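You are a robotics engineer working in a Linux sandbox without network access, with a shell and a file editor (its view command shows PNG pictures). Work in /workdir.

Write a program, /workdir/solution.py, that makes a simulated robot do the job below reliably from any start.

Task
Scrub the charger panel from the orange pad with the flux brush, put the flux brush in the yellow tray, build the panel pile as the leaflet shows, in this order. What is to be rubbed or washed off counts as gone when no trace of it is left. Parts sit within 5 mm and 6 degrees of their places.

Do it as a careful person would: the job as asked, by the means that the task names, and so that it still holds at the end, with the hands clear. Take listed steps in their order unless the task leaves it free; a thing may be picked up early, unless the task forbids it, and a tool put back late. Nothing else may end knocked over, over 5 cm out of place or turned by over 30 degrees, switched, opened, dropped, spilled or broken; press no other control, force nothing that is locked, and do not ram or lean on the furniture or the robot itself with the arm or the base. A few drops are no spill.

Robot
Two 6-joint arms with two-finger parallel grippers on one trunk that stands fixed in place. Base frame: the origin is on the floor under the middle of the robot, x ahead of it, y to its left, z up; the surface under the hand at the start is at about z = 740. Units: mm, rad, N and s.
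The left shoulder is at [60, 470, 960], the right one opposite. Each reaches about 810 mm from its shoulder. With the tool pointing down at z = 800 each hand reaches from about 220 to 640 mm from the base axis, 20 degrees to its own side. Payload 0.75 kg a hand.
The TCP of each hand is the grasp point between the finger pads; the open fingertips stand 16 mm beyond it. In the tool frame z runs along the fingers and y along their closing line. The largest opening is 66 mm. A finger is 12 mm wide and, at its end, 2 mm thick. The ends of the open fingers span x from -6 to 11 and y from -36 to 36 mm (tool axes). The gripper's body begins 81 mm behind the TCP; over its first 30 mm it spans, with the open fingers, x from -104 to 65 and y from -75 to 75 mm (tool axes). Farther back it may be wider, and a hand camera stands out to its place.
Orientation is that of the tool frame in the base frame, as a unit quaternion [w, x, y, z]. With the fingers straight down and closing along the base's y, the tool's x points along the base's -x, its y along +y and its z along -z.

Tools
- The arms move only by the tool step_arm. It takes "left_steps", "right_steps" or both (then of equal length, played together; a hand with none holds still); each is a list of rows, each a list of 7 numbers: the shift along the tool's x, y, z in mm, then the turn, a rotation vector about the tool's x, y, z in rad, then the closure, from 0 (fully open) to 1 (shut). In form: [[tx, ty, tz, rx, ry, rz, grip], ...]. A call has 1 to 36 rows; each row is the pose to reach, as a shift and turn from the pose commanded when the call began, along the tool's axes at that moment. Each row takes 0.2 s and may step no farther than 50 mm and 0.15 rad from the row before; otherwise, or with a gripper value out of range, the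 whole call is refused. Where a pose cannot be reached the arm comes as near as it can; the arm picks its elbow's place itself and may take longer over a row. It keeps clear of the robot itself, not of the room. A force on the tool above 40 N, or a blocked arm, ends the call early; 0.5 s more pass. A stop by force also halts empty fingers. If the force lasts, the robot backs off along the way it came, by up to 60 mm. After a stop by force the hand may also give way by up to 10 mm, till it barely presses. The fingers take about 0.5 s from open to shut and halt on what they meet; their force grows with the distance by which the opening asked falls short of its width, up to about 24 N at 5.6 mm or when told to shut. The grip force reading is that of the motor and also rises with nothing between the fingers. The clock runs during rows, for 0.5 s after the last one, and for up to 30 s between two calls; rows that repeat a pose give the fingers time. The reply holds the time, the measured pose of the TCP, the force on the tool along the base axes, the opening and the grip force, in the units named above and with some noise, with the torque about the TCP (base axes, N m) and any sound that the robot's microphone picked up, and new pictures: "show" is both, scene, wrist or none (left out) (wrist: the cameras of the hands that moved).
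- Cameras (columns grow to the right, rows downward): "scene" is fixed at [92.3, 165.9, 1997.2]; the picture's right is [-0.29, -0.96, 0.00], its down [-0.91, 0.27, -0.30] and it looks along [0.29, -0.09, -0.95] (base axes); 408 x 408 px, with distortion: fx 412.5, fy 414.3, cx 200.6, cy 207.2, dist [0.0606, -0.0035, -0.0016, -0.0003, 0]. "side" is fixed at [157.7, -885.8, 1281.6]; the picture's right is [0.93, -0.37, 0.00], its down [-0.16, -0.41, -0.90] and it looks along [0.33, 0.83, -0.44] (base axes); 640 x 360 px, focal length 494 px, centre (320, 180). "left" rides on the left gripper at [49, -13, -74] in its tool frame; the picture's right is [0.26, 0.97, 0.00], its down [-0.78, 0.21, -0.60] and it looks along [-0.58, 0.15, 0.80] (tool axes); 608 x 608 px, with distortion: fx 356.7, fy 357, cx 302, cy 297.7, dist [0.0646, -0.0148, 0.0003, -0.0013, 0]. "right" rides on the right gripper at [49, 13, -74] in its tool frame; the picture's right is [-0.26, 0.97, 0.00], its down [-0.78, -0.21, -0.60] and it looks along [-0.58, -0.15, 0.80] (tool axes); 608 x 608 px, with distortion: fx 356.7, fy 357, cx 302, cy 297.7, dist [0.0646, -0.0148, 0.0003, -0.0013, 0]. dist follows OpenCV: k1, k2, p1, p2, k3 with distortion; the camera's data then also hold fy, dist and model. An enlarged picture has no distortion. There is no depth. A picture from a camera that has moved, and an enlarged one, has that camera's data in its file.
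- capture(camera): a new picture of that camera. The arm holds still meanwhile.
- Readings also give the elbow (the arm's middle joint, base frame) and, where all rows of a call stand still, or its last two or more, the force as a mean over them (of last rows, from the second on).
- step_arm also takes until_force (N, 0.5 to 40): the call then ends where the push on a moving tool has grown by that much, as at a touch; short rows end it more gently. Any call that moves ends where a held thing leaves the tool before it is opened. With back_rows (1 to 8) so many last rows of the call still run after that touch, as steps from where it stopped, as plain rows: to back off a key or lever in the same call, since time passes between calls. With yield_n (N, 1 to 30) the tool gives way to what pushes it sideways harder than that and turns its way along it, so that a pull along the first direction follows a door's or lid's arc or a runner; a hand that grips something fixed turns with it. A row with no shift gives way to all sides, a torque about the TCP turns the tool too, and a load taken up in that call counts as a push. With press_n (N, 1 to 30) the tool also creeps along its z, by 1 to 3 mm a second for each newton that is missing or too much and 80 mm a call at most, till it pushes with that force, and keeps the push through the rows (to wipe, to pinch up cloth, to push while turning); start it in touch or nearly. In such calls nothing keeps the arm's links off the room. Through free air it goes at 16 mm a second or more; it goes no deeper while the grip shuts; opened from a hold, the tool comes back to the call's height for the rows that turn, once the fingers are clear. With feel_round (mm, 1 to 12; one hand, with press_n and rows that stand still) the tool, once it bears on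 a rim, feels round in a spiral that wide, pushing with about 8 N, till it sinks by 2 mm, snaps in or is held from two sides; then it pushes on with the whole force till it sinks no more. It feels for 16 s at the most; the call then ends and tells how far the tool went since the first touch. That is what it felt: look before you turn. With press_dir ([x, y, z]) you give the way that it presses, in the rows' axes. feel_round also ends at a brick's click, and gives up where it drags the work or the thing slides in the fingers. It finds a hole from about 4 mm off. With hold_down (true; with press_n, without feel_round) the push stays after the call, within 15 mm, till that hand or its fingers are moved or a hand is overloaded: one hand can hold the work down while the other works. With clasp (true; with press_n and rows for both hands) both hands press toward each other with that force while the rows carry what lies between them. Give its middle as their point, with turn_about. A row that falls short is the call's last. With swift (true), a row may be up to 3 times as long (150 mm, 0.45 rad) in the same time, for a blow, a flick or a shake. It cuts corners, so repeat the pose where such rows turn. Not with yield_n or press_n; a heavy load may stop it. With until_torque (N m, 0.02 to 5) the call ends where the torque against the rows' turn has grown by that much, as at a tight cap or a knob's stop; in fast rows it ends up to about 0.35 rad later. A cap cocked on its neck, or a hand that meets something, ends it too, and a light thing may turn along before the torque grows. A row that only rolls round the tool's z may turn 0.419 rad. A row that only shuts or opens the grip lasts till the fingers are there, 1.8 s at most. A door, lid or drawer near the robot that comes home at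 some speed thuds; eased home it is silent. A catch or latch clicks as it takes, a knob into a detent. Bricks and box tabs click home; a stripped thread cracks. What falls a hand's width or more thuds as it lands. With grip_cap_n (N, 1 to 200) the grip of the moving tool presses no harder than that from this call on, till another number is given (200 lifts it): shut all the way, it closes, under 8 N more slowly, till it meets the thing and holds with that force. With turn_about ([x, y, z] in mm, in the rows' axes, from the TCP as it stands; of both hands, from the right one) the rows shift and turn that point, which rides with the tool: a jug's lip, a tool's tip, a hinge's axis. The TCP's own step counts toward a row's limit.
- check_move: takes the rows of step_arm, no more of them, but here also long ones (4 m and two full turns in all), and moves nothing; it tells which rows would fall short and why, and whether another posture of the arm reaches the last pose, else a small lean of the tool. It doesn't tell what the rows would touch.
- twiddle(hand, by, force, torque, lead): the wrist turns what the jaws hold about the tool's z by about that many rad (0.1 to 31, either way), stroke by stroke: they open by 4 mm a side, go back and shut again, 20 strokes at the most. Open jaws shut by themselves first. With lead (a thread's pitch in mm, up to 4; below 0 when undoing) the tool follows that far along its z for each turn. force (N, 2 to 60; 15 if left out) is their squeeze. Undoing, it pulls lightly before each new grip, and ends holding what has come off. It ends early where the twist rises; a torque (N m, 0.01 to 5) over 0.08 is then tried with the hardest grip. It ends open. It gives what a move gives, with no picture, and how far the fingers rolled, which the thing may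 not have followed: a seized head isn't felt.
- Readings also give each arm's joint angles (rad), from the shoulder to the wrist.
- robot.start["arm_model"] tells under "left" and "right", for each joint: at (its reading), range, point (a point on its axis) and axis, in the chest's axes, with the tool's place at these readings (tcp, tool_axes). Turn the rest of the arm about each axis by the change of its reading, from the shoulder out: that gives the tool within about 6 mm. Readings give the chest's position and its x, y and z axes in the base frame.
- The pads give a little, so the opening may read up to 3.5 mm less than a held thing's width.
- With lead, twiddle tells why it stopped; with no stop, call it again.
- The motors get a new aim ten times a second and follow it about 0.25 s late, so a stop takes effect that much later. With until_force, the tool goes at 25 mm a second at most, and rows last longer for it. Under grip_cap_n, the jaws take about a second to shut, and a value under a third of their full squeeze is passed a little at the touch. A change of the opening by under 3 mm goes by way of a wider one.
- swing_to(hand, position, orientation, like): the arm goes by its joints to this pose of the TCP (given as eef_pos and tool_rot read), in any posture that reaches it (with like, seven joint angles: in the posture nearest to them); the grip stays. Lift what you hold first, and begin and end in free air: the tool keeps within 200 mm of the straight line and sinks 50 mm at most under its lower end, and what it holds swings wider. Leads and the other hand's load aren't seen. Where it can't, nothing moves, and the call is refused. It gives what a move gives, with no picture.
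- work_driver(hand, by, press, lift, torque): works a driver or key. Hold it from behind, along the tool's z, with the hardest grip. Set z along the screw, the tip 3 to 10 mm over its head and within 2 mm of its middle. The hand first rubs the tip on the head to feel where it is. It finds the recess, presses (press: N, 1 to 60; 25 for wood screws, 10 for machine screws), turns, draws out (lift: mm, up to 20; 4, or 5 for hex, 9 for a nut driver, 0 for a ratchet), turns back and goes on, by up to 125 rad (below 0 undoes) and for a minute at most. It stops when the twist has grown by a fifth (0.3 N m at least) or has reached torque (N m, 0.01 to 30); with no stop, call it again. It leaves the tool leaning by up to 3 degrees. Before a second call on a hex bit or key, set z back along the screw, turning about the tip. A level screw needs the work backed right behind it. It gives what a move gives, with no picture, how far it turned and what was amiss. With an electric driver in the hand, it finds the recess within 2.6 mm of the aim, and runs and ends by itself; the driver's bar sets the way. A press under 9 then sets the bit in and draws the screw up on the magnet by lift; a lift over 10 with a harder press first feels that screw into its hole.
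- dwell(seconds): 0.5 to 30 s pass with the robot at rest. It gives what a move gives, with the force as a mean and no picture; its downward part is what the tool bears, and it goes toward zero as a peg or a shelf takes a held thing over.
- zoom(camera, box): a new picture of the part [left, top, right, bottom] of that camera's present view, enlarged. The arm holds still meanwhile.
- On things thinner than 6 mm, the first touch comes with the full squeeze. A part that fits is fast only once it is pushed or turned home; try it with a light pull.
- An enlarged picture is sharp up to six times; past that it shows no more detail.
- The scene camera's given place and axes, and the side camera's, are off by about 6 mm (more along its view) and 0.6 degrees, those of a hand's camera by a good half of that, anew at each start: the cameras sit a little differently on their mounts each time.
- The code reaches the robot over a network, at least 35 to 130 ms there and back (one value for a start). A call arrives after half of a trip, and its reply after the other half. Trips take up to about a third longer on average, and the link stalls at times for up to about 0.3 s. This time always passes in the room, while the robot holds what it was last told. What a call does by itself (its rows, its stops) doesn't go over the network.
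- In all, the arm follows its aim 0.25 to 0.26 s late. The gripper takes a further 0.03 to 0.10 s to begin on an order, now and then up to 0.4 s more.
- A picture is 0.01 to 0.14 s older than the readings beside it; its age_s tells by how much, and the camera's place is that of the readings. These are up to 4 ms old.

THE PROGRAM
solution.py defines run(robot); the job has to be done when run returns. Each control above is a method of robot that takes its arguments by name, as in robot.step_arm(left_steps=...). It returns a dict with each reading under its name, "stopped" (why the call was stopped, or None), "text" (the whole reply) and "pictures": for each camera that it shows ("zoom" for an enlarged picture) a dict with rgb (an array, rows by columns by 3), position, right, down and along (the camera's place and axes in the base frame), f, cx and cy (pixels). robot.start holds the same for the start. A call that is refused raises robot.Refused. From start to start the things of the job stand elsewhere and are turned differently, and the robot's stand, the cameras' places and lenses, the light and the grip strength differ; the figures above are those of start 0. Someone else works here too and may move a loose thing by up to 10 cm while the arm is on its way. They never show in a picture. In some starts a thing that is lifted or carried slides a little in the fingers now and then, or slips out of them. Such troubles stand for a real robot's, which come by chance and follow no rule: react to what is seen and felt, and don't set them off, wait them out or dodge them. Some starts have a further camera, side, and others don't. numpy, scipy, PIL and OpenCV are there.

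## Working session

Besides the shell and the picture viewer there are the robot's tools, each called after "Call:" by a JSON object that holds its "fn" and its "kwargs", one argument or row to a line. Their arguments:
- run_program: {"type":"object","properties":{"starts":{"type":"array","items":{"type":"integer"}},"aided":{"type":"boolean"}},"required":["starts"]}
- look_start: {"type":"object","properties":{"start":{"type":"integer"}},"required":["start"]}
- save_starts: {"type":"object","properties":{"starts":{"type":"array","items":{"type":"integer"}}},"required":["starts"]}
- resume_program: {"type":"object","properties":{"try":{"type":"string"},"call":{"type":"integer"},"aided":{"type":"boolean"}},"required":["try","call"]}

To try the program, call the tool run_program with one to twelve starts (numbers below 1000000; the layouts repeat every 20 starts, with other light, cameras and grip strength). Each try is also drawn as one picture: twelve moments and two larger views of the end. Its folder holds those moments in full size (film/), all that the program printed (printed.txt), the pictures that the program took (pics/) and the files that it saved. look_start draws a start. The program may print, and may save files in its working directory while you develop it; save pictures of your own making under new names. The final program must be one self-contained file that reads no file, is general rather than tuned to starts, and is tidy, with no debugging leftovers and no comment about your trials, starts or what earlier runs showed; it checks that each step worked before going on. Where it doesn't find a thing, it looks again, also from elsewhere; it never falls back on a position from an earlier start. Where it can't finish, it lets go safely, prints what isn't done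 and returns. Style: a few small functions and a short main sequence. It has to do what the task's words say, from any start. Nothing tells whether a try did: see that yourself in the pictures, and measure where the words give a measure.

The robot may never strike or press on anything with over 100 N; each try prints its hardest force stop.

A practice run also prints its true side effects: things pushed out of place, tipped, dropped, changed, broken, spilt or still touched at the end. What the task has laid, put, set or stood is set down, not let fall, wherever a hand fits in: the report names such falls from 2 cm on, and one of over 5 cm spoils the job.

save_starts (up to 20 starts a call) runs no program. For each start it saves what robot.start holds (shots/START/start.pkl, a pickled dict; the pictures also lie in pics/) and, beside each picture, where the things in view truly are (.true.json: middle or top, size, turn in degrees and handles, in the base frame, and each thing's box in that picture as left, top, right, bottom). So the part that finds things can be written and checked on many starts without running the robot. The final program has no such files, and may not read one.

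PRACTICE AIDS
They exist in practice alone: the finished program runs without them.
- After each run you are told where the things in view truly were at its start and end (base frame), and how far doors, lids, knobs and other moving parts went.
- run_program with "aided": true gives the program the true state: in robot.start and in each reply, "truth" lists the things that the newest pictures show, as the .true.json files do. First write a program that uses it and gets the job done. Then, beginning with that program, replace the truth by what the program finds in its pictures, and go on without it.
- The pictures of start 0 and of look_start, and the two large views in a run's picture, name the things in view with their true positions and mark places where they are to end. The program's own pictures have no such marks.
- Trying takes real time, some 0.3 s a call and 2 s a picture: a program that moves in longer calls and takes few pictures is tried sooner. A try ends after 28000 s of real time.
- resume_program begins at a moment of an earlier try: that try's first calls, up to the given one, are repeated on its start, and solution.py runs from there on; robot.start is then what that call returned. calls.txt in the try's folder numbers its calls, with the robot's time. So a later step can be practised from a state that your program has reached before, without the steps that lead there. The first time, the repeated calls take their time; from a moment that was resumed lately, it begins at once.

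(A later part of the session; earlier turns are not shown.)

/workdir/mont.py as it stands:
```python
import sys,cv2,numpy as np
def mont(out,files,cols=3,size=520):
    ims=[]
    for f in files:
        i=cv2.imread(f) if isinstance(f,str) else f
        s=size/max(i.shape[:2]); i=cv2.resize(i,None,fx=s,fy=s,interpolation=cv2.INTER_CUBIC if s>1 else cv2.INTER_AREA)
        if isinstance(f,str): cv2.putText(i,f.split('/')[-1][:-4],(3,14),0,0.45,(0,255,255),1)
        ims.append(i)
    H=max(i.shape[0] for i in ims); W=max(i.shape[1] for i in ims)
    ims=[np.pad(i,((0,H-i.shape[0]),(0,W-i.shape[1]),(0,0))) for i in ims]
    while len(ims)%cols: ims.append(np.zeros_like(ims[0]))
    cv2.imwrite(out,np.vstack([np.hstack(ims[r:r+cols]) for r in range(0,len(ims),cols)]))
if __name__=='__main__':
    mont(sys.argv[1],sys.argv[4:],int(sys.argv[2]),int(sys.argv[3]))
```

```bash
cd /workdir && cat src/h_*.py src/i_*.py src/j_*.py dev/debug.py
```

```text
# ---------------------------------------------------------------- the brush

BRISTLES = (57, -31.8)
PATCHES = (-41, 0, 41)


def strokes(panel, middle, heading, roll):
    """Poses of the brush, rolled onto one edge of its bristles, that sweep it sideways over one patch of the panel."""
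    along = (panel.T[:3, :3].T @ [np.cos(heading), np.sin(heading), 0])[:2]
    sideways, end = np.array([along[1], -along[0]]), min(66, 76 - 30 * abs(along[0]))
    low, high = (max(middle - 25, -end), -28), (min(middle + 25, end), 35)
    spots = [(middle, 4)] + [np.clip((middle, 4) + 45 * side * sideways + lane * along, low, high) for lane in (0, 10, -10) for side in (1, -1)]
    rolled = pose(turn=(np.pi / 2 - roll, 0, 0)) @ pose((-BRISTLES[0], -BRISTLES[1], 5 * np.sign(roll)))
    return [flat(*apply(panel.T, (*spot, 0))[:2], heading, panel.T[2, 3]) @ rolled for spot in spots]


def best_strokes(arm, G, panel, middle, blocks):
    """The strokes for a patch with the brush as upright as there is room for, and their cost."""
    best, handle = (np.inf, None), apply(inv(G), [(-91, 18, 0), (-91, 30, 0), (-50, 10, 0)])
    for roll in np.arange(16, 65, 8):
        for heading in np.arange(0, 360, 10) * DEG if roll + max(roll - 32, 0) < best[0] else []:
            poses = strokes(panel, middle, heading, -np.sign(G[2, 2]) * roll * DEG)
            gap = room(arm, [T @ G for T in [raised(poses[0], 30)] + poses], blocks, opening=12, load=handle, skip=3)
            cost = roll + max(roll - 32, 0) + 2 * max(12 - gap, 0)
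            if gap > 5 and cost < best[0]:
                best = cost, poses
    return best


def scrub_costs(cell, panel):
    brush = cell.one('brush')
    return np.array([[np.mean([best_strokes(arm, hold.G, panel, middle, cell.blocks(arm, [brush]))[0] for middle in PATCHES])
                      for hold in holds(brush)] for arm in cell.arms])


def tray_places(cell, up):
    """The two ways round in which the brush can lie in the middle of the tray."""
    return [cell.one('tray').T @ flat(0, 0, turn * DEG, TRAY) @ RESTING['brush'][not up] for turn in (90, -90)]


def tray_costs(cell):
    brush = cell.one('brush')
    return np.min([hold_costs(cell, brush, T) for T in tray_places(cell, brush.T[2, 2] > 0)], axis=0)


def take_brush(cell, target):
    """Take the brush in the hold that suits the target's costs, after laying it elsewhere if that helps."""
    brush = cell.one('brush')
    cost = best_hold(cell, brush, hold_costs(cell, brush, brush.T) + target)[0]
    if cost > target.min() + 25 and (plan := plan_hop(cell, brush, target)) and plan[0] + 10 < cost:
        SAY('brush hop', cost, plan[0], plan[1].hand, twist(plan[3]))
        move(cell, brush, *plan[1:])
    cost, arm, hold = best_hold(cell, brush, hold_costs(cell, brush, brush.T) + target)
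    if cost == np.inf:
        raise Trouble('no way to take the brush')
    SAY('brush', cost, arm.hand, hold.cost)
    take(cell, arm, brush, hold)
    return arm


def touch(arm, T, deepest):
    """Lower the bristles till they hold the hand back; how far below T to aim for a light pressure, or None."""
    arm.glide(raised(T, 8), pace=0.3, within=1.5)
    for depth in range(1, deepest + 1, 2):
        arm.glide(raised(T, -depth), pace=0.12)
        NOTE(f'touch {depth}', arm, raised(T, -depth))
        if arm.tool[2, 3] - T[2, 3] + depth > 2:
            return max(T[2, 3] - arm.tool[2, 3] + 3, -3)
    arm.glide(raised(T, 30))
    return None


def scrub_patch(cell, panel, middle, target):
    """Scrub one patch; a brush that has tipped in the fingers is first laid down and taken anew."""
    for deepest in (5, 11):
        arm = cell.busy_arm() or take_brush(cell, target)
        G = inv(arm.in_hand)
        poses = best_strokes(arm, G, panel, middle, cell.blocks(arm, [arm.held]))[1]
        if not poses:
            raise Trouble('no way to bring the brush to the panel')
        centre, *turns_at = [T @ G for T in poses]
        SAY('patch', middle, 'roll', np.arcsin(poses[0][2, 2]) / DEG, yaw_of(poses[0]) / DEG)
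        arm.travel(raised(centre, 30))
        check_below(cell, arm, panel.T[:3, 3], ['panel'])
        check_hold(cell, arm)
        if (depth := touch(arm, centre, deepest)) is not None:
            depths = depth + np.linspace(0, 4 * poses[0][2, 2] ** 2, 2 * len(turns_at) + 1)
            arm.glide(*[raised(T, -depth) for T, depth in zip(turns_at * 2 + [centre], depths)], pace=0.35)
            NOTE('scrubbed', arm, raised(centre, -depths[-1]))
            arm.glide(raised(centre, 30))
            return check_hold(cell, arm)
        put_back(cell, arm)
    raise Trouble('the bristles do not reach the panel')


def dirty_patches(cell, panel):
    """Where one of the panel's four like boards is browner than the cleanest of them."""
    view = cell.close_up([panel])
    if not follow_up(cell, [panel], view=view):
        raise Trouble('the panel is not where it was')
    grid = np.mgrid[-79.75:80:0.5, -31.75:38:0.5].transpose(1, 2, 0)
    pixels = np.float32(view.pixels(apply(panel.T, level(grid.reshape(-1, 2), 0)))).reshape(grid.shape)
    boards = np.float32(cv2.remap(view.rgb, pixels, None, cv2.INTER_LINEAR)).reshape(4, 80, -1, 3)
    plain = (boards[..., 1].min(0) > 0.6 * np.median(boards[..., 1])) & (boards.max((0, 3)) < 250)
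    plain[:5] = plain[-5:] = False
    smooth = np.array([cv2.GaussianBlur(board * plain[..., None], (0, 0), 5) for board in boards]) + 3
    tints = smooth[..., :2] / smooth[..., 2:]
    haze = (((tints - tints.min(0)) * [1, 3]).min(-1) * (cv2.GaussianBlur(np.float32(plain), (0, 0), 5) > 0.4)).reshape(grid.shape[:2])[:, 4:-6]
    along = grid[:, 0, 0]
    SAY('haze', np.array([haze[np.abs(along - middle) < 28].max() for middle in PATCHES]) * 100)
    return [middle for middle in PATCHES if haze[np.abs(along - middle) < 28].max() > 0.05]


def scrub(cell):
    """Scrub till no flux is seen, and then once more all over for what is too faint to see."""
    pad = cell.one('pad')
    panel = min([p for p in cell.all('panel') if p.T[2, 2] < 0], key=lambda p: distance(p.T, pad.T))
    target, dirty = scrub_costs(cell, panel) + np.minimum(tray_costs(cell), 20), PATCHES
    for _ in range(3):
        for middle in dirty:
            scrub_patch(cell, panel, middle, target)
        cell.busy_arm().park()
        dirty = dirty_patches(cell, panel)
        if not dirty:
            for middle in PATCHES[::-1]:
                scrub_patch(cell, panel, middle, target)
            return
    raise Trouble('flux is left on the panel')


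def put_brush_away(cell):
    brush, tray = cell.one('brush'), cell.one('tray')
    for _ in range(3):
        if not cell.busy_arm() and in_tray(brush, tray):
            return
        arm = cell.busy_arm() or take_brush(cell, tray_costs(cell))
        blocks, G = cell.blocks(arm, [brush]), arm.hold.G
        places = [T for T in tray_places(cell, G[2, 2] < 0) if room(arm, [raised(T @ G, 35), T @ G], blocks, opening=20, skip=3) > 3]
        goal = (places + [arm.came_from])[0]
        carry(cell, arm, goal)
        set_down(cell, arm, goal, 2.5)
        arm.park()
        view = cell.close_up([tray, brush])
        if not (follow_up(cell, [tray], view=view) and follow_up(cell, [brush], view=view)):
            raise Trouble('the brush does not lie where it was put')
    raise Trouble('the brush does not lie in the tray')


def in_tray(brush, tray):
    return np.all(np.abs(apply(inv(tray.T) @ brush.T, brush.model.marks)) < (49, 117, 26))


# ---------------------------------------------------------------- the pile

def leaflet():
    """The parts of the pile from the bottom up, each with its pose in the carrier."""
    floor = FLOOR
    for sheet in ('separator', 'separator', 'cover'):
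        yield 'panel', pose((0, 45, floor))
        yield 'panel', pose((0, -45, floor))
        yield sheet, pose((0, 0, floor + LAYER + THICK[sheet] / 2))
        floor += LAYER + THICK[sheet]


def next_place(cell):
    """The kind of the pile's next part, and its pose."""
    kind, local = list(leaflet())[len(cell.pile)]
    return kind, cell.one('carrier').T @ local


def plan_turning(cell, panel, target):
    """The best way to turn a panel over onto a free spot, if possible one from which it can go on to the target."""
    options, plans = lift_options(cell, panel)[:24], []
    for spot in itertools.islice(free_spots(cell, panel), 250 if options else 0):
        onward = None
        for cost, arm, pinch, lift in options:
            more, tilt, steep = best_laying(cell, arm, pinch, spot, cell.blocks(arm, [panel]), 30 * DEG)
            if more < np.inf:
                onward = onward or min(best_hold(cell, panel, hold_costs(cell, panel, spot) + target)[0], 80)
                plans.append((cost + more + onward, onward < 80, arm, pinch, lift, spot, tilt, steep))
        if sum(plan[1] for plan in plans) > 12:
            break
    return min(plans, key=lambda plan: plan[0])[2:] if plans else None


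def turn_over(cell, panel, arm, pinch, lift, spot, tilt, steep):
    SAY('turn', arm.hand, pinch, lift / DEG, twist(spot), tilt / DEG, steep / DEG)
    lift_by_edge(cell, arm, panel, pinch, lift)
    lay(cell, arm, pinch, spot, tilt, steep)
    arm.park()
    if not follow_up(cell, [panel]):
        raise Trouble('the panel does not lie where it was laid')


def choose(cell, goal):
    """The next thing to do to fill a panel's place, as (function, panel, further arguments)."""
    loose, carrier = [panel for panel in cell.all('panel') if panel not in cell.pile], cell.one('carrier')
    astray = [p for p in loose if distance(p.T, carrier.T) < 130 or p.T[2, 3] > BENCH + PAD + 4 + PANEL * (p.T[2, 2] < 0)]
    face_up = [panel for panel in astray or loose if panel.T[2, 2] > 0]
    across = raised(goal, 20) @ pose((0, -2 * apply(inv(carrier.T), goal[:3, 3])[1], 0))
    plans = []
    for panel in face_up:
        start = hold_costs(cell, panel, panel.T)
        cost, arm, hold = best_hold(cell, panel, start + hold_costs(cell, panel, goal))
        plans.append((cost + 15 * np.isfinite(start + hold_costs(cell, panel, across)).any(), panel, arm, hold, goal))
    if plans and min(plan[0] for plan in plans) < np.inf:
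        return move, *min(plans, key=lambda plan: plan[0])[1:]
    target = hold_costs(cell, loose[0], goal)
    for panel in [panel for panel in astray or loose if panel not in face_up]:
        if plan := plan_turning(cell, panel, target):
            return turn_over, panel, *plan
    for panel in face_up:
        if plan := plan_hop(cell, panel, target):
            return move, panel, *plan[1:]
    raise Trouble('no way to bring a panel to the carrier')


def in_place(cell, thing):
    """Look from above whether a thing lies in the pile's next place."""
    carrier = cell.one('carrier')
    if distance(thing.T, carrier.T) > 130:
        return False
    view = cell.close_up([carrier])
    if not (follow_up(cell, [carrier] + cell.pile, view=view) and follow_up(cell, [thing], view=view)):
        raise Trouble(f'the {thing.kind} does not lie in the carrier')
    goal = next_place(cell)[1]
    off = min((twist(inv(T) @ thing.T) for T in ([goal] if thing.kind == 'panel' else sheet_goals(goal))), key=lambda off: np.linalg.norm(off[3:]))
    SAY('off', thing.kind, off / spread(1, 1))
    TRUE(cell)
    return np.linalg.norm(off[:2]) < (3.3 if thing.kind == 'panel' else 4.5) and np.linalg.norm(off[3:]) < 2 * DEG


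def add_panel(cell):
    for _ in range(6):
        action, panel, *arguments = choose(cell, next_place(cell)[1])
        SAY('next', action.__name__, twist(panel.T).round(1), [a.hand if isinstance(a, Arm) else (round(a.cost), a.G[:3, 2:].T) if isinstance(a, Hold) else '' for a in arguments])
        action(cell, panel, *arguments)
        if in_place(cell, panel):
            return panel
    raise Trouble('the panel does not lie in its place')


def add_sheet(cell):
    kind, goal = next_place(cell)
    sheet = min([sheet for sheet in cell.all(kind) if sheet not in cell.pile], key=lambda sheet: distance(sheet.T, goal))
    if distance(sheet.T, goal) > 130:
        move_sheet(cell, sheet, goal)
    if not in_place(cell, sheet):
        raise Trouble(f'the {kind} does not lie in its place')
    return sheet


def add_part(cell):
    cell.pile.append(add_panel(cell) if next_place(cell)[0] == 'panel' else add_sheet(cell))


# ---------------------------------------------------------------- the job

def prepare(cell):
    for arm in cell.arms:
        stow(arm)
    calibrate(cell, survey(cell))


def forget(arm):
    """What has slipped out of the fingers is first looked for where it was taken."""
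    if arm.held:
        arm.held.T, arm.held = arm.came_from, None


def withdraw(cell, arm):
    """Take the hand out of its work and out of the picture, with whatever it still holds well."""
    if np.abs(arm.q - PARKED).max() < 0.15:
        return
    if holding(arm):
        way = [raised(arm.tool, height) for height in (60, 30)]
    else:
        forget(arm)
        arm.grip(min(WIDE, max(arm.opening, arm.reading('grip_width') + 8)))
        way = [backed(arm.tool, length) for length in (35, 20)]
    for T in [T for T in way if inverse(arm.hand, T, SLACK) is not None][:1]:
        arm.glide(T, pace=0.2)
    arm.park()


def put_down(cell, arm):
    """Set what the hand holds back where it came from; lay a pinched plate flat in the next best place."""
    if isinstance(arm.hold, Hold):
        return put_back(cell, arm)
    is_panel, blocks = arm.held.kind == 'panel', cell.blocks(arm, [arm.held])
    for goal in free_spots(cell, arm.held) if is_panel else sheet_goals(next_place(cell)[1]):
        cost, tilt, steep = best_laying(cell, arm, arm.hold, goal, blocks, (30 if is_panel else 22) * DEG)
        if cost < np.inf:
            return lay(cell, arm, arm.hold, goal, tilt, steep)
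    raise Trouble(f'no place to lay the {arm.held.kind} down')


def recover(cell):
    """Look at everything anew, and end with empty hands out of the way."""
    for arm in cell.arms:
        withdraw(cell, arm)
    try:
        if cell.calibrated:
            refresh(cell)
    finally:
        for arm in cell.arms:
            if holding(arm):
                put_down(cell, arm)
                arm.park()
            forget(arm)


def persist(cell, step, tries=5):
    """Do a step, and begin it again after a trouble; tells whether it got done."""
    for attempt in range(tries + 1):
        try:
            if attempt:
                recover(cell)
            if attempt < tries:
                step(cell)
                return True
        except Trouble as trouble:
            print(f'Trouble: {trouble}.')
    return False


def run(robot):
    cell = Cell(robot)
    steps = [(prepare, 'finding the things'), (scrub, 'scrubbing the panel'), (put_brush_away, 'putting the brush in the tray')]
    steps += [(add_part, f'laying part {number} of the pile ({kind})') for number, (kind, _) in enumerate(leaflet(), 1)]
    for number, (step, _) in enumerate(steps):
        STEP(cell, number)
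        if not persist(cell, step):
            return print('Not done:', '; '.join(name for _, name in steps[number:]))
    print('The panel is scrubbed, the brush lies in the tray and the pile is built.')


import pickle, time, traceback
np.set_printoptions(precision=2, suppress=True, linewidth=170)
def truth_errors(cell, truth):
    names={'panel':'charger panel','carrier':'panel carrier','brush':'flux brush','tray':'yellow tray','pad':'orange pad','holder':'sheet holder','separator':'separator sheet','cover':'cardboard cover','leaflet':'leaflet'}
    out=[]
    for t in cell.things:
        c=[u for u in truth if u['name']==names[t.kind] and 'centre' in u]
        if c:
            u=min(c,key=lambda u:np.linalg.norm(u['centre'][:2]-t.T[:2,3]))
            out.append(f"{t.kind[:4]} {np.round(t.T[:2,3]-u['centre'][:2],1)} {(yaw_of(t.T)/DEG-u['yaw']+180)%360-180:.1f}")
    print('; '.join(out))
def save_state(cell,name='state.pkl'):
    pickle.dump(dict(things=[(t.kind,t.T) for t in cell.things],pile=[cell.things.index(t) for t in cell.pile],
        plain={k:getattr(cell,k) for k in ('furniture','area','calibrated','scene','scene_error')},
        arms=[dict({k:getattr(a,k) for k in ('errors','mount','sent','bias','band','heading','opening','in_hand','width','came_from')},
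                   held=cell.things.index(a.held) if a.held else None,hold=a.hold and (type(a.hold).__name__,vars(a.hold))) for a in cell.arms],
        reply={k:v for k,v in cell.reply.items() if k!='pictures'}),open(name,'wb'))
def load_state(robot,path):
    s=pickle.load(open(path,'rb'))
    robot.start.setdefault('pictures',{})
    for k in ('scene','left','right'): robot.start['pictures'].setdefault(k,s['plain']['scene'])
    for k,v in s['reply'].items(): robot.start.setdefault(k,v)
    cell=Cell(robot); cell.things=[Thing(*t) for t in s['things']]; cell.pile=[cell.things[i] for i in s['pile']]
    for k,v in s['plain'].items(): setattr(cell,k,v)
    for a,d in zip(cell.arms,s['arms']):
        for k,v in d.items(): setattr(a,k,v)
        if a.held is not None: a.held=cell.things[a.held]
        if a.hold: a.hold=globals()[a.hold[0]](**a.hold[1])
    return cell
SHOT=[0]
def overlay(view,things):
    drawn,owner=draw(view,things); im=view.rgb.copy()
    e=cv2.Canny(drawn,60,120)>0; im[e]=(im[e]*0.4+np.array([255,0,255])*0.6); return im
def DEBUG(view,thing,found,cell):
    SHOT[0]+=1
    T=found.D@thing.T; d=np.r_[T[:3,3]-thing.T[:3,3],twist(found.D)[3:]/DEG]
    print(f'look {SHOT[0]} {thing.kind} {found.good}/{found.visible}',d.round(1))
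    cv2.imwrite(f'look{SHOT[0]:03d}.jpg',overlay(view,moved([thing],found.D))[...,::-1])
    pickle.dump((view.rgb,view.K,view.C,view.hidden,thing.kind,thing.T,[(t.kind,t.T) for t in cell.things if t is not thing]),open(f'look{SHOT[0]:03d}.pkl','wb'))
def NOTE(text,arm,T):
    print(text,f't={arm.cell.reply["time"]:.0f}','off',np.r_[arm.tool[:3,3]-T[:3,3],twist(arm.tool@inv(T))[3:]/DEG].round(1),'F',arm.reading('force'))
def TRUTH(reply,*names):
    for t in reply.get('truth',[]):
        if 'centre' in t and any(n in t['name'] for n in names): print('   true',t['name'],t['centre'],t['yaw'],t['tilt'],t['foot_top_z'])
def LOG(arm,q,off):
    print('  err',((arm.q-q)*1000).round(1),'cmd-read',((arm.sent-arm.read_joints()+arm.sag(arm.q))*1000).round(1),'head',arm.heading.astype(int),np.linalg.norm(off[:3]).round(1))
def SNAP(cell,arm):
    SHOT[0]+=1
    r=cell.call('capture',camera=arm.hand); cv2.imwrite(f'look{SHOT[0]:03d}.jpg',r['pictures'][arm.hand]['rgb'][...,::-1]); print('snap',SHOT[0])
LAST={}
_call=Cell.call
def _spy(cell,name,**k):
    r=_call(cell,name,**k); LAST['n']=LAST.get('n',0)+1
    if 'truth' in r: LAST['truth']=r['truth']
    if r.get('sound') or 'thud' in r.get('text','') : print('SOUND',r.get('sound'),r['text'][-200:])
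    return r
Cell.call=_spy
def TRUE(cell):
    ts=[t for t in LAST.get('truth',[]) if 'centre' in t]
    c=[t for t in ts if t['name']=='panel carrier']
    if not c: return
    C=flat(*c[0]['centre'][:2],c[0]['yaw']*DEG)
    print('   TRUE carrier',c[0]['centre'],c[0]['yaw'],[(t['name'][:4],apply(inv(C),t['centre']).round(1).tolist(),round(t['yaw']-c[0]['yaw'],1),t['tilt']) for t in ts if t is not c[0] and np.linalg.norm(np.subtract(t['centre'],c[0]['centre'])[:2])<130])
def SAY(*a): print(*a)
def STEP(cell,number):
    print(f'===== step {number} t={cell.reply["time"]} calls={LAST.get("n",0)} cpu={time.process_time():.0f} wall={time.strftime("%H:%M:%S")}'); save_state(cell,f'state{number}.pkl')
```

```bash
cd /workdir && cat runs/025_start2/printed.txt | head -90; ls runs/025_start2 runs/025_start2/film
```

```text
===== step 10 t=583.1 calls=0 cpu=1 wall=16:28:02
next turn_over [286.   66.8 762.6  -2.1  -2.3   0. ] ['right', '', '', '', '', '']
turn right Pinch(point=(-80, 32, 0.8), inward=(1, 0, 0), span=160, depth=14, angle=0.0, side=1) 29.999999999999996 [286.74  66.68 745.    -0.     0.     1.63] 20.0 29.999999999999996
look 1 panel 56/57 [ 2.5 -1.2 -0.1 -0.  -0.4  0.1]
look 2 panel 52/53 [ 1.  -0.6 -1.8 -0.2  0.  -0. ]
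under t=604 off [-0.8 -1.4 -1.  -0.1 -0.2  0.3] F [-5.4, -6.9, 5.9]
snap 3
risen t=608 off [-0.9 -0.6  0.  -0.1 -0.1  0.2] F [2.5, 3.3, -7.9]
snap 4
width 1.8
snap 5
look 6 pad 19/20 [ 0.2 -0.1 -0.  -0.   0.  -1.5]
look 7 panel 72/77 [-0.3  3.9 -1.5 -0.5  0.1  0.6]
above t=625 off [ 0.4  0.3  0.5 -0.   0.2 -0.1] F [1.9, 1.0, 1.9]
down t=626 off [-0.  -0.5 -1.  -0.4  0.7 -0.3] F [-4.2, -5.1, 5.4]
down t=627 off [-0.5 -0.7 -1.  -0.4  0.5 -0.1] F [-4.0, -6.0, 6.5]
last t=630 off [ 1.   0.  -0.3 -0.1  0.2 -0.3] F [-0.3, -0.9, -9.1]
snap 8
look 9 panel 74/79 [-0.3 -0.3 -0.   0.   0.  -0.3]
next move [286.4  66.4 745.    0.    0.    1.6] ['left', (2, array([[  0. ,   0. ,  -1. ],
       [-14.7, -10.5,  21.5]])), '']
look 10 panel 70/73 [-1.  -0.8  1.  -0.   0.4  0.1]
look 11 panel 42/46 [ 0.8  0.4  0.1 -0.1  0.4  0.1]
landed t=649 off [-0.4  0.2  0.7 -0.3  0.1  0.2] F [0.1, -0.9, 3.6]
   then t=649 off [-0.4  0.2  0.7 -0.3  0.1  0.2] F [0.1, -0.9, 3.6]
width 22.8
look 12 panel 24/30 [-0.3  0.1 -0.6 -0.2 -0.5  0. ]
look 13 carrier 19/19 [ 0.1 -0.5 -0.  -0.   0.   0. ]
look 14 panel 20/28 [-0.1 -0.  -0.1  0.2 -0.  -0. ]
over goal t=670 off [-1.  -0.2 -0.9 -0.1  0.2  0.1] F [-3.6, 3.6, -4.5]
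landed t=671 off [ 1.  -1.2  1.6 -0.3 -0.3 -0. ] F [-3.8, 3.7, 2.3]
   then t=671 off [ 1.  -1.2  1.6 -0.3 -0.3 -0. ] F [-3.8, 3.7, 2.3]
look 15 carrier 154/154 [ 0. -0. -0. -0.  0. -0.]
look 16 panel 79/79 [ 0.5 -0.3 -0.  -0.   0.   0. ]
off panel [ 0.24  0.54 -0.   -0.    0.    0.04]
   TRUE carrier [480.0, 93.0, 778.0] -96.0 [('char', [-0.2, -46.3, 56.0], 0.0, 0), ('char', [1.7, -45.1, 35.0], 0.0, 0), ('char', [-0.4, 42.2, 56.0], 0.0, 0), ('sepa', [-0.9, -1.1, 25.0], 0.0, 180), ('char', [-0.2, -46.3, 15.0], 0.0, 0), ('char', [-0.6, 44.2, 35.0], 0.0, 0), ('sepa', [0.2, -2.0, 45.0], 180.0, 0), ('char', [-0.8, 46.2, 15.0], 1.0, 0)]
===== step 11 t=680.1 calls=59 cpu=15 wall=16:32:28
left Pinch(point=(0, 93, 0), inward=(0, -1, 0), span=172, depth=22, angle=np.float64(0.0), side=-1) 14.999999999999998 22.0
look 17 cover 13/14 [ 0.7 -1.4  0.   0.   0.1 -1.2]
at sheet t=690 off [ 0.2  0.7  0.6  0.1 -0.1 -0. ] F [-1.4, -0.4, 3.6]
width 2.9
look 18 carrier 20/21 [ 0.3 -0.4 -0.   0.  -0.  -0.1]
look 19 cover 31/32 [ 0.8 -0.1 -0.5 -0.2 -0.4 -0. ]
above t=705 off [ 0.4  0.5 -0.5 -0.   0.1 -0.1] F [3.7, -9.3, -8.2]
down t=707 off [ 0.  -0.4 -0.5 -0.1 -0.  -0.1] F [-1.7, 6.9, 5.0]
down t=708 off [-0.7 -1.   0.  -0.1  0.1 -0.1] F [-2.8, 7.1, 5.0]
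last t=711 off [0.1 0.7 0.2 0.  0.  0. ] F [2.5, -7.4, -9.2]
snap 20
look 21 carrier 25/53 [-8.7  0.7  0.  -0.   0.   0.5]
Trouble: the cover does not lie in the carrier.
look 22 carrier 26/54 [-8.7  0.7  0.  -0.   0.   0.5]
look 23 holder 17/18 [-1.1 -0.2 -0.  -0.   0.  -0.7]
look 24 tray 27/27 [ 0. -0. -0.  0.  0.  0.]
look 25 pad 28/28 [ 0.1  0.  -0.  -0.   0.  -1.5]
look 26 brush 43/44 [-0.2 -0.  -0.  -0.   0.  -0.1]
look 27 cover 23/34 [-8.6  2.4 -0.   0.   0.   0.3]
look 28 carrier 45/233 [0. 0. 0. 0. 0. 0.]
look 29 carrier 22/244 [0. 0. 0. 0. 0. 0.]
look 30 carrier 33/242 [0. 0. 0. 0. 0. 0.]
look 31 carrier 10/245 [0. 0. 0. 0. 0. 0.]
look 32 carrier 18/229 [0. 0. 0. 0. 0. 0.]
look 33 carrier 18/251 [0. 0. 0. 0. 0. 0.]
look 34 carrier 36/212 [0. 0. 0. 0. 0. 0.]
look 35 carrier 15/243 [0. 0. 0. 0. 0. 0.]
look 36 carrier 31/212 [0. 0. 0. 0. 0. 0.]
look 37 carrier 20/210 [0. 0. 0. 0. 0. 0.]
Trouble: the carrier was not found again.
look 38 carrier 30/49 [-8.7  1.   0.  -0.   0.   0.5]
look 39 holder 17/18 [ 0. -0. -0. -0.  0. -0.]
look 40 tray 27/27 [-0. -0. -0.  0.  0.  0.]
look 41 pad 28/28 [-0. -0. -0. -0.  0. -0.]
look 42 brush 43/44 [ 0.  0. -0. -0.  0. -0.]
look 43 cover 21/34 [ 0.   0.2 -0.  -0.   0.  -0.3]
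look 44 carrier 30/49 [-0.  0.  0. -0.  0.  0.]
look 45 cover 21/34 [-0.1 -0.  -0.  -0.   0.  -0. ]
off cover [-1.62  0.08  0.   -0.   -0.    0.6 ]
   TRUE carrier [480.0, 93.0, 778.0] -96.0 [('char', [-0.2, -46.3, 56.0], 0.0, 0), ('char', [1.7, -45.1, 35.0], 0.0, 0), ('char', [-0.4, 42.2, 56.0], 0.0, 0), ('sepa', [-0.9, -1.1, 25.0], 0.0, 180), ('char', [-0.2, -46.3, 15.0], 0.0, 0), ('char', [-0.6, 44.2, 35.0], 0.0, 0), ('sepa', [0.2, -2.0, 45.0], 180.0, 0), ('char', [-0.8, 46.2, 15.0], 1.0, 0), ('card', [0.4, -32.1, 73.0], 1.0, 176)]
===== step 12 t=717.2 calls=108 cpu=41 wall=16:34:46
runs/025_start2:
calls.txt
film
film.png
look001.jpg
look001.pkl
look002.jpg
look002.pkl
look003.jpg
look004.jpg
look005.jpg
look006.jpg
look006.pkl
look007.jpg
look007.pkl
look008.jpg
look009.jpg
look009.pkl
look010.jpg
look010.pkl
look011.jpg
look011.pkl
look012.jpg
look012.pkl
look013.jpg
look013.pkl
look014.jpg
look014.pkl
look015.jpg
look015.pkl
look016.jpg
look016.pkl
look017.jpg
look017.pkl
look018.jpg
look018.pkl
look019.jpg
look019.pkl
look020.jpg
look021.jpg
look021.pkl
look022.jpg
look022.pkl
look023.jpg
look023.pkl
look024.jpg
look024.pkl
look025.jpg
look025.pkl
look026.jpg
look026.pkl
look027.jpg
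look027.pkl
look028.jpg
look028.pkl
look029.jpg
look029.pkl
look030.jpg
look030.pkl
look031.jpg
look031.pkl
look032.jpg
look032.pkl
look033.jpg
look033.pkl
look034.jpg
look034.pkl
look035.jpg
look035.pkl
look036.jpg
look036.pkl
look037.jpg
look037.pkl
look038.jpg
look038.pkl
look039.jpg
look039.pkl
look040.jpg
look040.pkl
look041.jpg
look041.pkl
look042.jpg
look042.pkl
look043.jpg
look043.pkl
look044.jpg
look044.pkl
look045.jpg
look045.pkl
pics
printed.txt
solution.py
state10.pkl
state11.pkl
state12.pkl

runs/025_start2/film:
00_104s.png
01_141s.png
02_169s.png
03_205s.png
04_252s.png
05_306s.png
06_340s.png
07_398s.png
08_467s.png
09_552s.png
10_650s.png
11_741s.png
```

View /workdir/runs/025_start2/film.png

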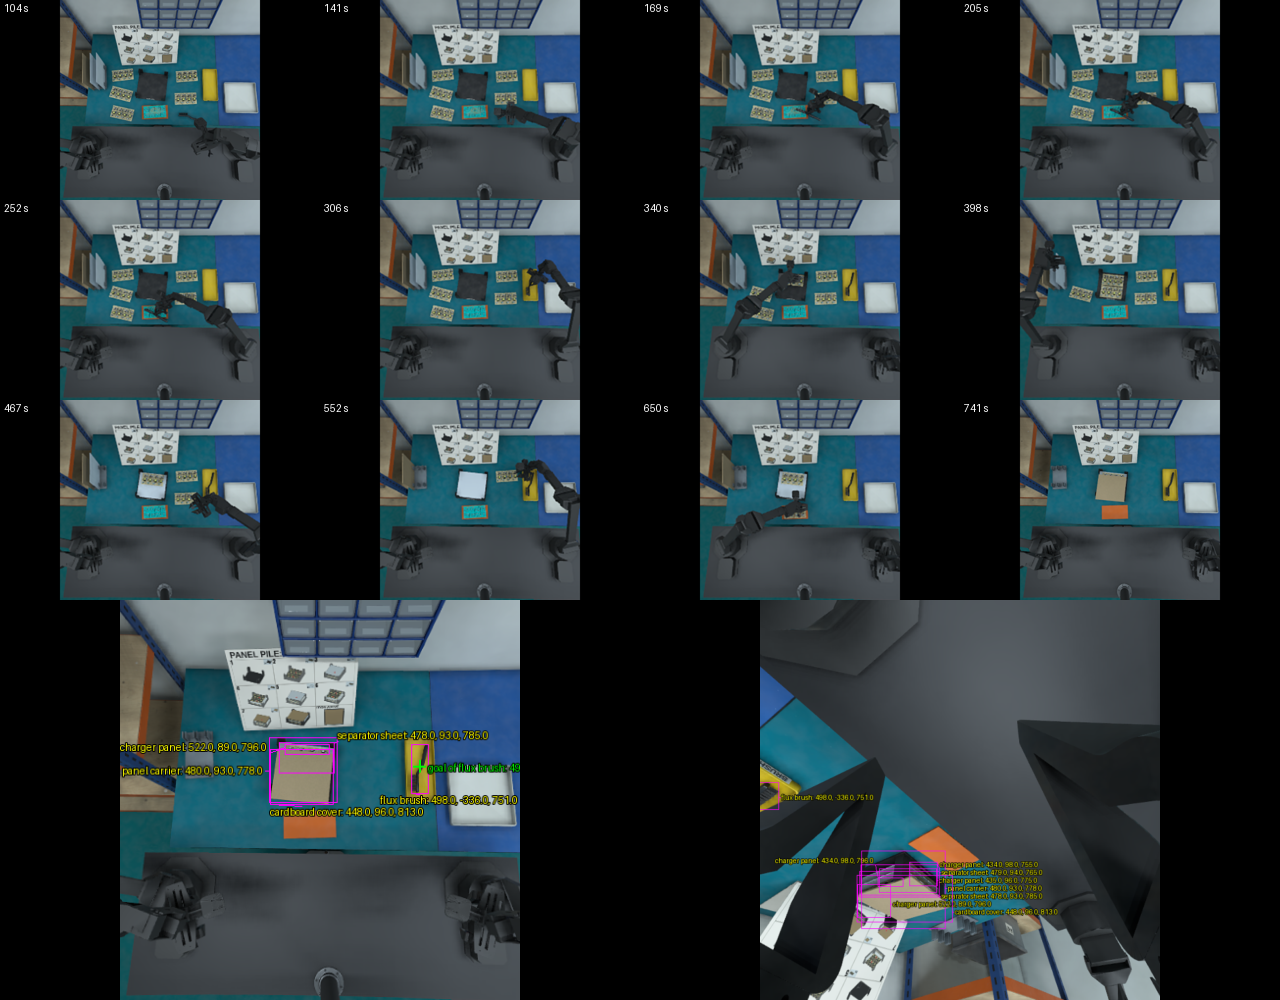

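```bash
cd /workdir && python mont.py /tmp/m.png 3 500 runs/025_start2/look019.jpg runs/025_start2/look020.jpg runs/025_start2/look021.jpg runs/025_start2/look027.jpg runs/025_start2/look044.jpg runs/025_start2/look045.jpg; tail -32 runs/025_start2/calls.txt | cut -c1-200; grep -n "down t\|last t\|Pinch\|off sep" runs/024_start2/printed.txt runs/022_start0/printed.txt
```

```text
379 710.9 s step_arm
380 710.9 s capture
381 712.3 s step_arm
382 713.7 s step_arm
383 717.2 s step_arm
384 717.3 s zoom
385 717.6 s zoom
386 717.9 s zoom
387 718.1 s zoom
388 718.3 s zoom
389 718.6 s zoom
390 718.8 s zoom
391 719.1 s zoom
392 719.5 s zoom
393 721.1 s zoom
394 722.9 s zoom
395 724.8 s zoom
396 726.7 s zoom
397 728.4 s zoom
398 730.1 s zoom
399 731.9 s zoom
400 733.7 s zoom
401 735.3 s zoom
402 736.9 s zoom
403 738.4 s zoom
404 739.9 s zoom
405 740.2 s zoom
406 740.4 s zoom
407 740.6 s zoom
408 740.9 s zoom
409 741.1 s zoom
410 741.4 s zoom
runs/024_start2/printed.txt:91:left Pinch(point=(0, 93, 0), inward=(0, -1, 0), span=172, depth=22, angle=np.float64(0.0), side=-1) 20.0 28.0
runs/024_start2/printed.txt:98:down t=411 off [-0.1 -1.1  0.8 -0.1  0.1 -0. ] F [-2.8, 6.1, 4.5]
runs/024_start2/printed.txt:99:down t=413 off [-0.3 -1.4  1.   0.   0.  -0.2] F [-2.3, 6.5, 4.9]
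runs/024_start2/printed.txt:100:down t=414 off [-0.4 -0.2  0.7  0.  -0.  -0.1] F [-3.5, 5.6, 5.8]
runs/024_start2/printed.txt:101:last t=417 off [ 0.3 -1.6  1.6 -0.3 -0.4 -0.2] F [0.1, -1.5, -6.7]
runs/024_start2/printed.txt:105:off separator [-0.89 -0.04  0.    0.    0.   -0.03]
runs/024_start2/printed.txt:144:left Pinch(point=(0, 93, 0), inward=(0, -1, 0), span=172, depth=22, angle=np.float64(0.0), side=-1) 14.999999999999998 22.0
runs/024_start2/printed.txt:151:down t=529 off [ 0.7  0.1 -0.3 -0.1 -0.1  0.4] F [-2.2, 6.4, 5.8]
runs/024_start2/printed.txt:152:down t=531 off [ 0.5 -1.   2.2 -0.5 -0.2  0. ] F [-1.6, 2.2, 4.6]
runs/024_start2/printed.txt:153:last t=534 off [ 0.3  1.3 -0.9  0.  -0.  -0.1] F [2.9, -7.8, -9.0]
runs/024_start2/printed.txt:157:off separator [-0.07  0.67 -0.    0.    0.    0.02]
runs/024_start2/printed.txt:179:turn right Pinch(point=(-80, 32, 0.8), inward=(1, 0, 0), span=160, depth=14, angle=0.0, side=1) 29.999999999999996 [286.74  66.68 745.    -0.     0.     1.63] 20.0 29.999999999999996
runs/024_start2/printed.txt:191:turn right Pinch(point=(-80, 32, 0.8), inward=(1, 0, 0), span=160, depth=14, angle=0.0, side=1) 29.999999999999996 [286.99  66.69 745.    -0.     0.     1.61] 20.0 29.999999999999996
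runs/024_start2/printed.txt:203:turn right Pinch(point=(-80, 32, 0.8), inward=(1, 0, 0), span=160, depth=14, angle=0.0, side=1) 29.999999999999996 [287.04  66.7  745.    -0.     0.     1.61] 20.0 29.999999999999996
runs/024_start2/printed.txt:215:turn right Pinch(point=(-80, 32, 0.8), inward=(1, 0, 0), span=160, depth=14, angle=0.0, side=1) 29.999999999999996 [287.05  66.7  745.    -0.     0.     1.61] 20.0 29.999999999999996
runs/024_start2/printed.txt:227:turn right Pinch(point=(-80, 32, 0.8), inward=(1, 0, 0), span=160, depth=14, angle=0.0, side=1) 29.999999999999996 [287.04  66.71 745.     0.     0.     1.61] 20.0 29.999999999999996
runs/022_start0/printed.txt:92:left Pinch(point=(0, 93, 0), inward=(0, -1, 0), span=172, depth=22, angle=np.float64(0.0), side=-1) 20.0 28.0
runs/022_start0/printed.txt:99:down t=396 off [-0.2  0.5 -0.2  0.7  0.1  0.1] F [-6.8, 10.4, 5.7]
runs/022_start0/printed.txt:100:down t=397 off [-0.   0.3 -1.1  0.7  0.1  0.1] F [-7.3, 10.3, 5.5]
runs/022_start0/printed.txt:101:down t=399 off [ 1.3 -0.3 -0.5 -0.2  0.3 -0.2] F [-3.3, 4.8, 4.9]
runs/022_start0/printed.txt:102:last t=402 off [-0.8  0.8 -3.   0.6  0.2 -0.2] F [2.8, -6.0, -8.7]
runs/022_start0/printed.txt:106:off separator [ 0.54  0.    0.   -0.   -0.   -0.23]
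runs/022_start0/printed.txt:159:left Pinch(point=(0, 93, 0), inward=(0, -1, 0), span=172, depth=22, angle=np.float64(0.0), side=-1) 20.0 22.0
runs/022_start0/printed.txt:166:down t=575 off [-0.1 -0.7  1.9  0.6 -0.3 -0.4] F [-4.8, 8.1, 4.7]
runs/022_start0/printed.txt:167:down t=577 off [-0.3 -0.2  0.5  0.6 -0.2 -0.4] F [-6.8, 10.4, 5.2]
runs/022_start0/printed.txt:168:last t=580 off [-1.6 -0.3 -2.9 -0.   0.3 -0.1] F [1.5, -3.9, 1.8]
runs/022_start0/printed.txt:172:off separator [ 0.71 -0.21  0.   -0.   -0.   -0.01]
runs/022_start0/printed.txt:176:turn left Pinch(point=(-7.5, -43, 0.8), inward=(0, np.int64(1), 0), span=86, depth=14, angle=0.0, side=-1) 35.0 [392.8   39.77 745.     0.     0.    -1.51] 29.999999999999996 29.999999999999996
runs/022_start0/printed.txt:189:down t=622 off [-0.   0.9 -1.8  0.3  0.3  0.2] F [-3.1, 7.9, 4.8]
runs/022_start0/printed.txt:190:down t=624 off [-0.8  0.9 -0.3  0.2  0.1  0.2] F [-3.6, 9.7, 7.7]
runs/022_start0/printed.txt:191:last t=627 off [-0.5  0.5 -1.   0.2  0.1  0.1] F [-2.0, 7.8, 4.4]
```

View /tmp/m.png

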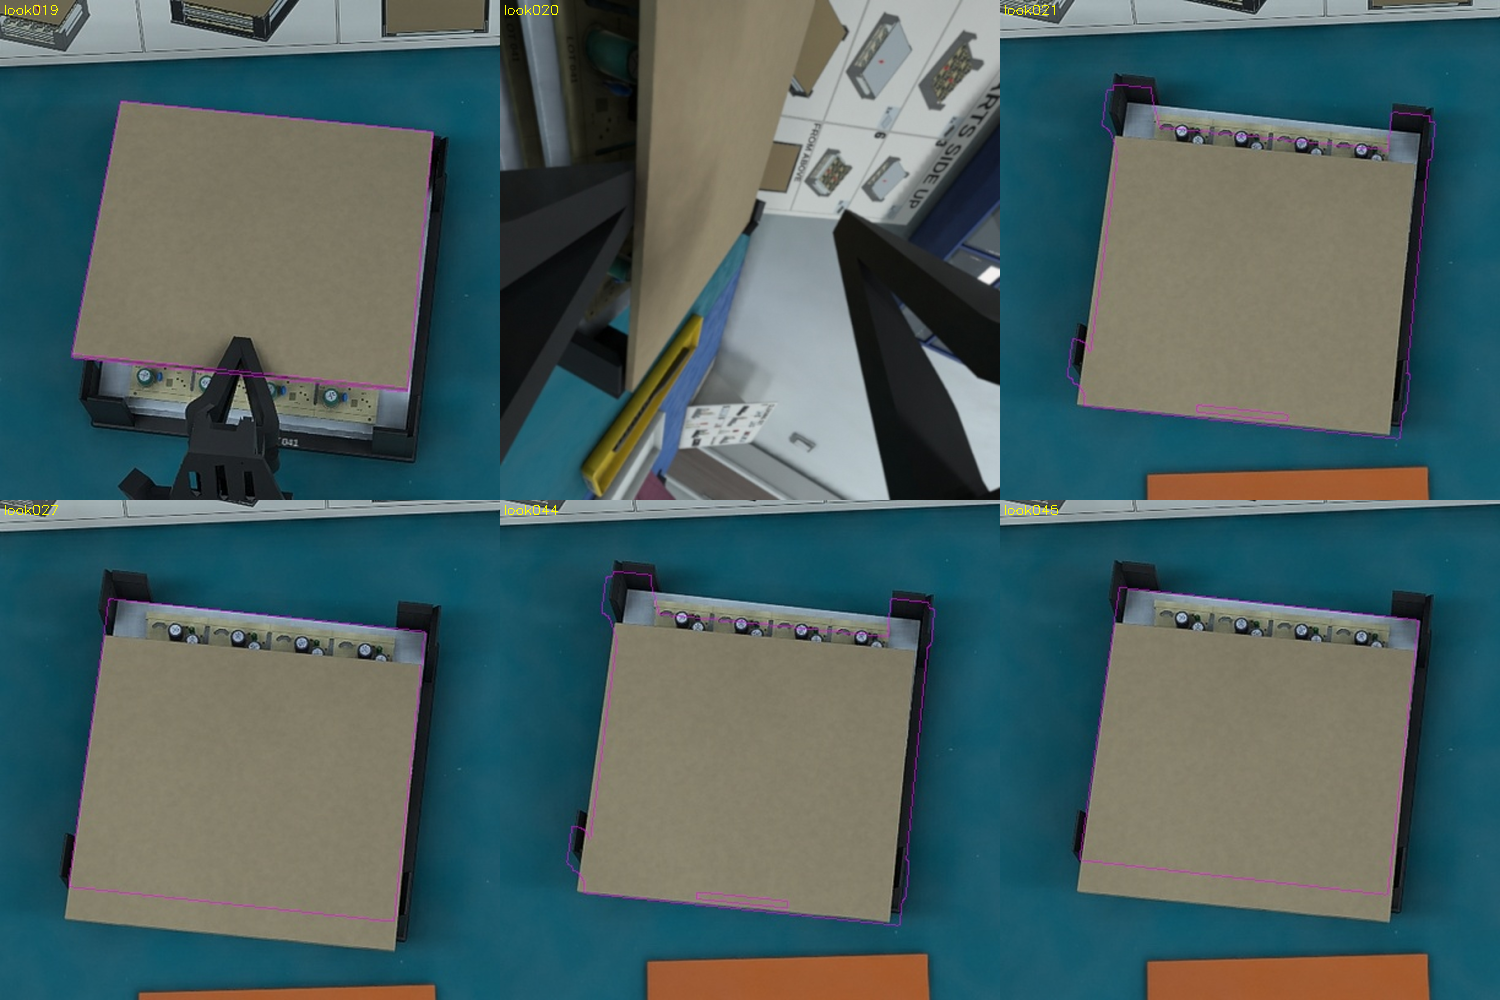

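```bash
cd /workdir && grep -h -B2 "^off " runs/022_start0/printed.txt runs/024_start2/printed.txt | grep look | awk '{print $3,$4}' | tr '\n' ';'; echo; cat dev/ed.py; cat dev/t10.py; cat dev/fake.py | head -60
```

```text
carrier 46/46;panel 91/91;carrier 137/137;panel 91/91;carrier 42/42;separator 32/32;carrier 73/73;panel 91/91;carrier 164/164;panel 90/90;carrier 53/53;separator 32/32;carrier 86/86;panel 91/91;carrier 86/86;panel 91/91;carrier 86/86;panel 91/91;carrier 177/177;panel 91/91;carrier 46/46;panel 91/91;carrier 137/137;panel 91/91;carrier 41/41;separator 32/32;carrier 76/77;panel 91/91;carrier 167/168;panel 91/91;carrier 43/43;separator 32/32;carrier 75/75;panel 91/91;
import os
os.chdir('/workdir/src')
F={k[0]:k for k in os.listdir('.') if k.endswith('.py')}
def sub(k, old, new):
    path=F.get(k,k); s=open(path).read(); assert s.count(old)==1, (path, old, s.count(old)); open(path,'w').write(s.replace(old,new))
def cut(k, start, end, new):
    path=F.get(k,k); s=open(path).read(); i=s.index(start); j=s.index(end,i+1) if end else len(s); open(path,'w').write(s[:i]+new+s[j:])
from world import *
import time
def dry(n):
    c=world(n); t0=time.time(); out=[]
    panel=[p for p in c.all('panel') if p.T[2,2]<0][0]; brush=c.one('brush')
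    S.SAY=lambda *a: None
    def fake_move(cell,thing,arm,hold,T):
        out.append(f"{arm.hand[0].upper()}{hold.cost:.0f}"+('' if distance(T,c.one('carrier').T)<130 else f'hop({T[0,3]:.0f},{T[1,3]:.0f},{yaw_of(T)/DEG:.0f})')); thing.T=T
    def fake_take(cell,arm,thing,hold):
        out.append(f"brush{arm.hand[0].upper()}{hold.cost:.0f}"+str([(round(r[0]),round(yaw_of(r[1][0])/DEG)) for m in PATCHES for r in [best_strokes(arm,hold.G,panel,m,cell.blocks(arm,[thing]))] if r[1]]).replace(' ',''))
    S.take=fake_take; S.move=fake_move
    try: take_brush(c,scrub_costs(c,panel)+np.minimum(tray_costs(c),20))
    except Trouble as e: out.append(str(e))
    if 'brushL' in out[-1]:
        try: take_brush(c,tray_costs(c))
        except Trouble as e: out.append(str(e))
    out.append(f'[{time.time()-t0:.0f}s]')
    brush.T=tray_places(c,True)[0]
    while len(c.pile)<9 and not os.environ.get('BRUSH'):
        kind,goal=next_place(c); t1=time.time()
        try:
            if kind!='panel':
                s=min([s for s in c.all(kind) if s not in c.pile],key=lambda s:distance(s.T,goal))
                arm,pinch,T,tilt,steep=plan_sheet(c,s,goal); out.append(f"<{arm.hand[0]}{pinch.point[0]},{pinch.angle/DEG:.0f},t{tilt/DEG:.0f},s{steep/DEG:.0f}>"); s.T=goal; c.pile.append(s); continue
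            action,pn,*args=choose(c,goal)
        except Trouble as e: out.append(str(e).upper()); break
        if action is fake_move: action(c,pn,*args)
        else:
            arm,pinch,lift,T,tilt,steep=args; pn.T=T
            out.append(f"FLIP{arm.hand[0].upper()}({pinch.point[0]:.0f},{pinch.point[1]:.0f},a{pinch.angle/DEG:.0f},lift{lift/DEG:.0f})->({T[0,3]:.0f},{T[1,3]:.0f},{yaw_of(T)/DEG:.0f},t{tilt/DEG:.0f},s{steep/DEG:.0f})")
        if time.time()-t1>5: out.append(f'[{time.time()-t1:.0f}s]')
        if distance(pn.T,goal)<1: c.pile.append(pn)
    print(n,' '.join(out),f'{time.time()-t0:.0f}s',flush=True)
import os
for n in sys.argv[1:]: dry(int(n))
import pickle, sys, numpy as np, cv2, importlib.util, subprocess
subprocess.run('cd /workdir; cat src/[a-z]_*.py dev/debug.py > /tmp/sol_dev.py',shell=True)
sys.path.insert(0,'/tmp')
from sol_dev import *
import sol_dev as S
class Fake:
    class Refused(Exception): pass
    def __init__(s,n):
        d=pickle.load(open(f'/workdir/data/m{n}.pkl','rb')); s.d=d
        s.start=dict(d['start']); s.start.update(d['reply']); s.start['truth']=d['start']['truth']; s.n=0; s.shown=[]
    def zoom(s,camera,box):
        s.n+=1
        sc=s.start['pictures']['scene']; k=408/(box[2]-box[0])
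        K=np.array([[sc['f']*k,0,(sc['cx']-box[0])*k],[0,sc['f']*k,(sc['cy']-box[1])*k],[0,0,1]])
        out=None
        for t in [s.d['full']]+([t for _,t in s.d['tiles']] if k>1.3 else []):
            Kt=np.array([[t['f'],0,t['cx']],[0,t['f'],t['cy']],[0,0,1]]); H=K@np.linalg.inv(Kt)
            im=t['rgb']; r=t['f']/K[0,0]
            if r>1.2: im=cv2.GaussianBlur(im,(0,0),0.45*r)
            w=cv2.warpPerspective(im,H,(408,408),flags=cv2.INTER_CUBIC,borderMode=cv2.BORDER_REPLICATE)
            m=cv2.warpPerspective(np.ones((408,408),np.uint8),H,(408,408),flags=cv2.INTER_NEAREST)
            out=w if out is None else np.where(m[...,None]>0,w,out)
        s.shown.append(out)
        return dict(pictures=dict(zoom=dict(sc,rgb=out,f=K[0,0],fy=K[0,0],cx=K[0,2],cy=K[1,2],dist=[0]*5)))
def save(name,ims,cols=4,size=None):
    ims=[np.ascontiguousarray(i if i.ndim==3 else np.dstack([i]*3)).astype(np.uint8) for i in ims]
    size=size or max(i.shape[0] for i in ims)
    ims=[cv2.resize(i,(size,size),interpolation=cv2.INTER_AREA if i.shape[0]>size else cv2.INTER_LINEAR) for i in ims]
    while len(ims)%cols: ims.append(np.zeros_like(ims[0]))
    cv2.imwrite(name,np.vstack([np.hstack(ims[i:i+cols]) for i in range(0,len(ims),cols)])[...,::-1])
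def overlay(view,things):
    drawn,owner=draw(view,things); im=view.rgb.copy()
    e=cv2.Canny(drawn,60,120)>0; im[e]=(im[e]*0.4+np.array([255,0,255])*0.6); return im
```

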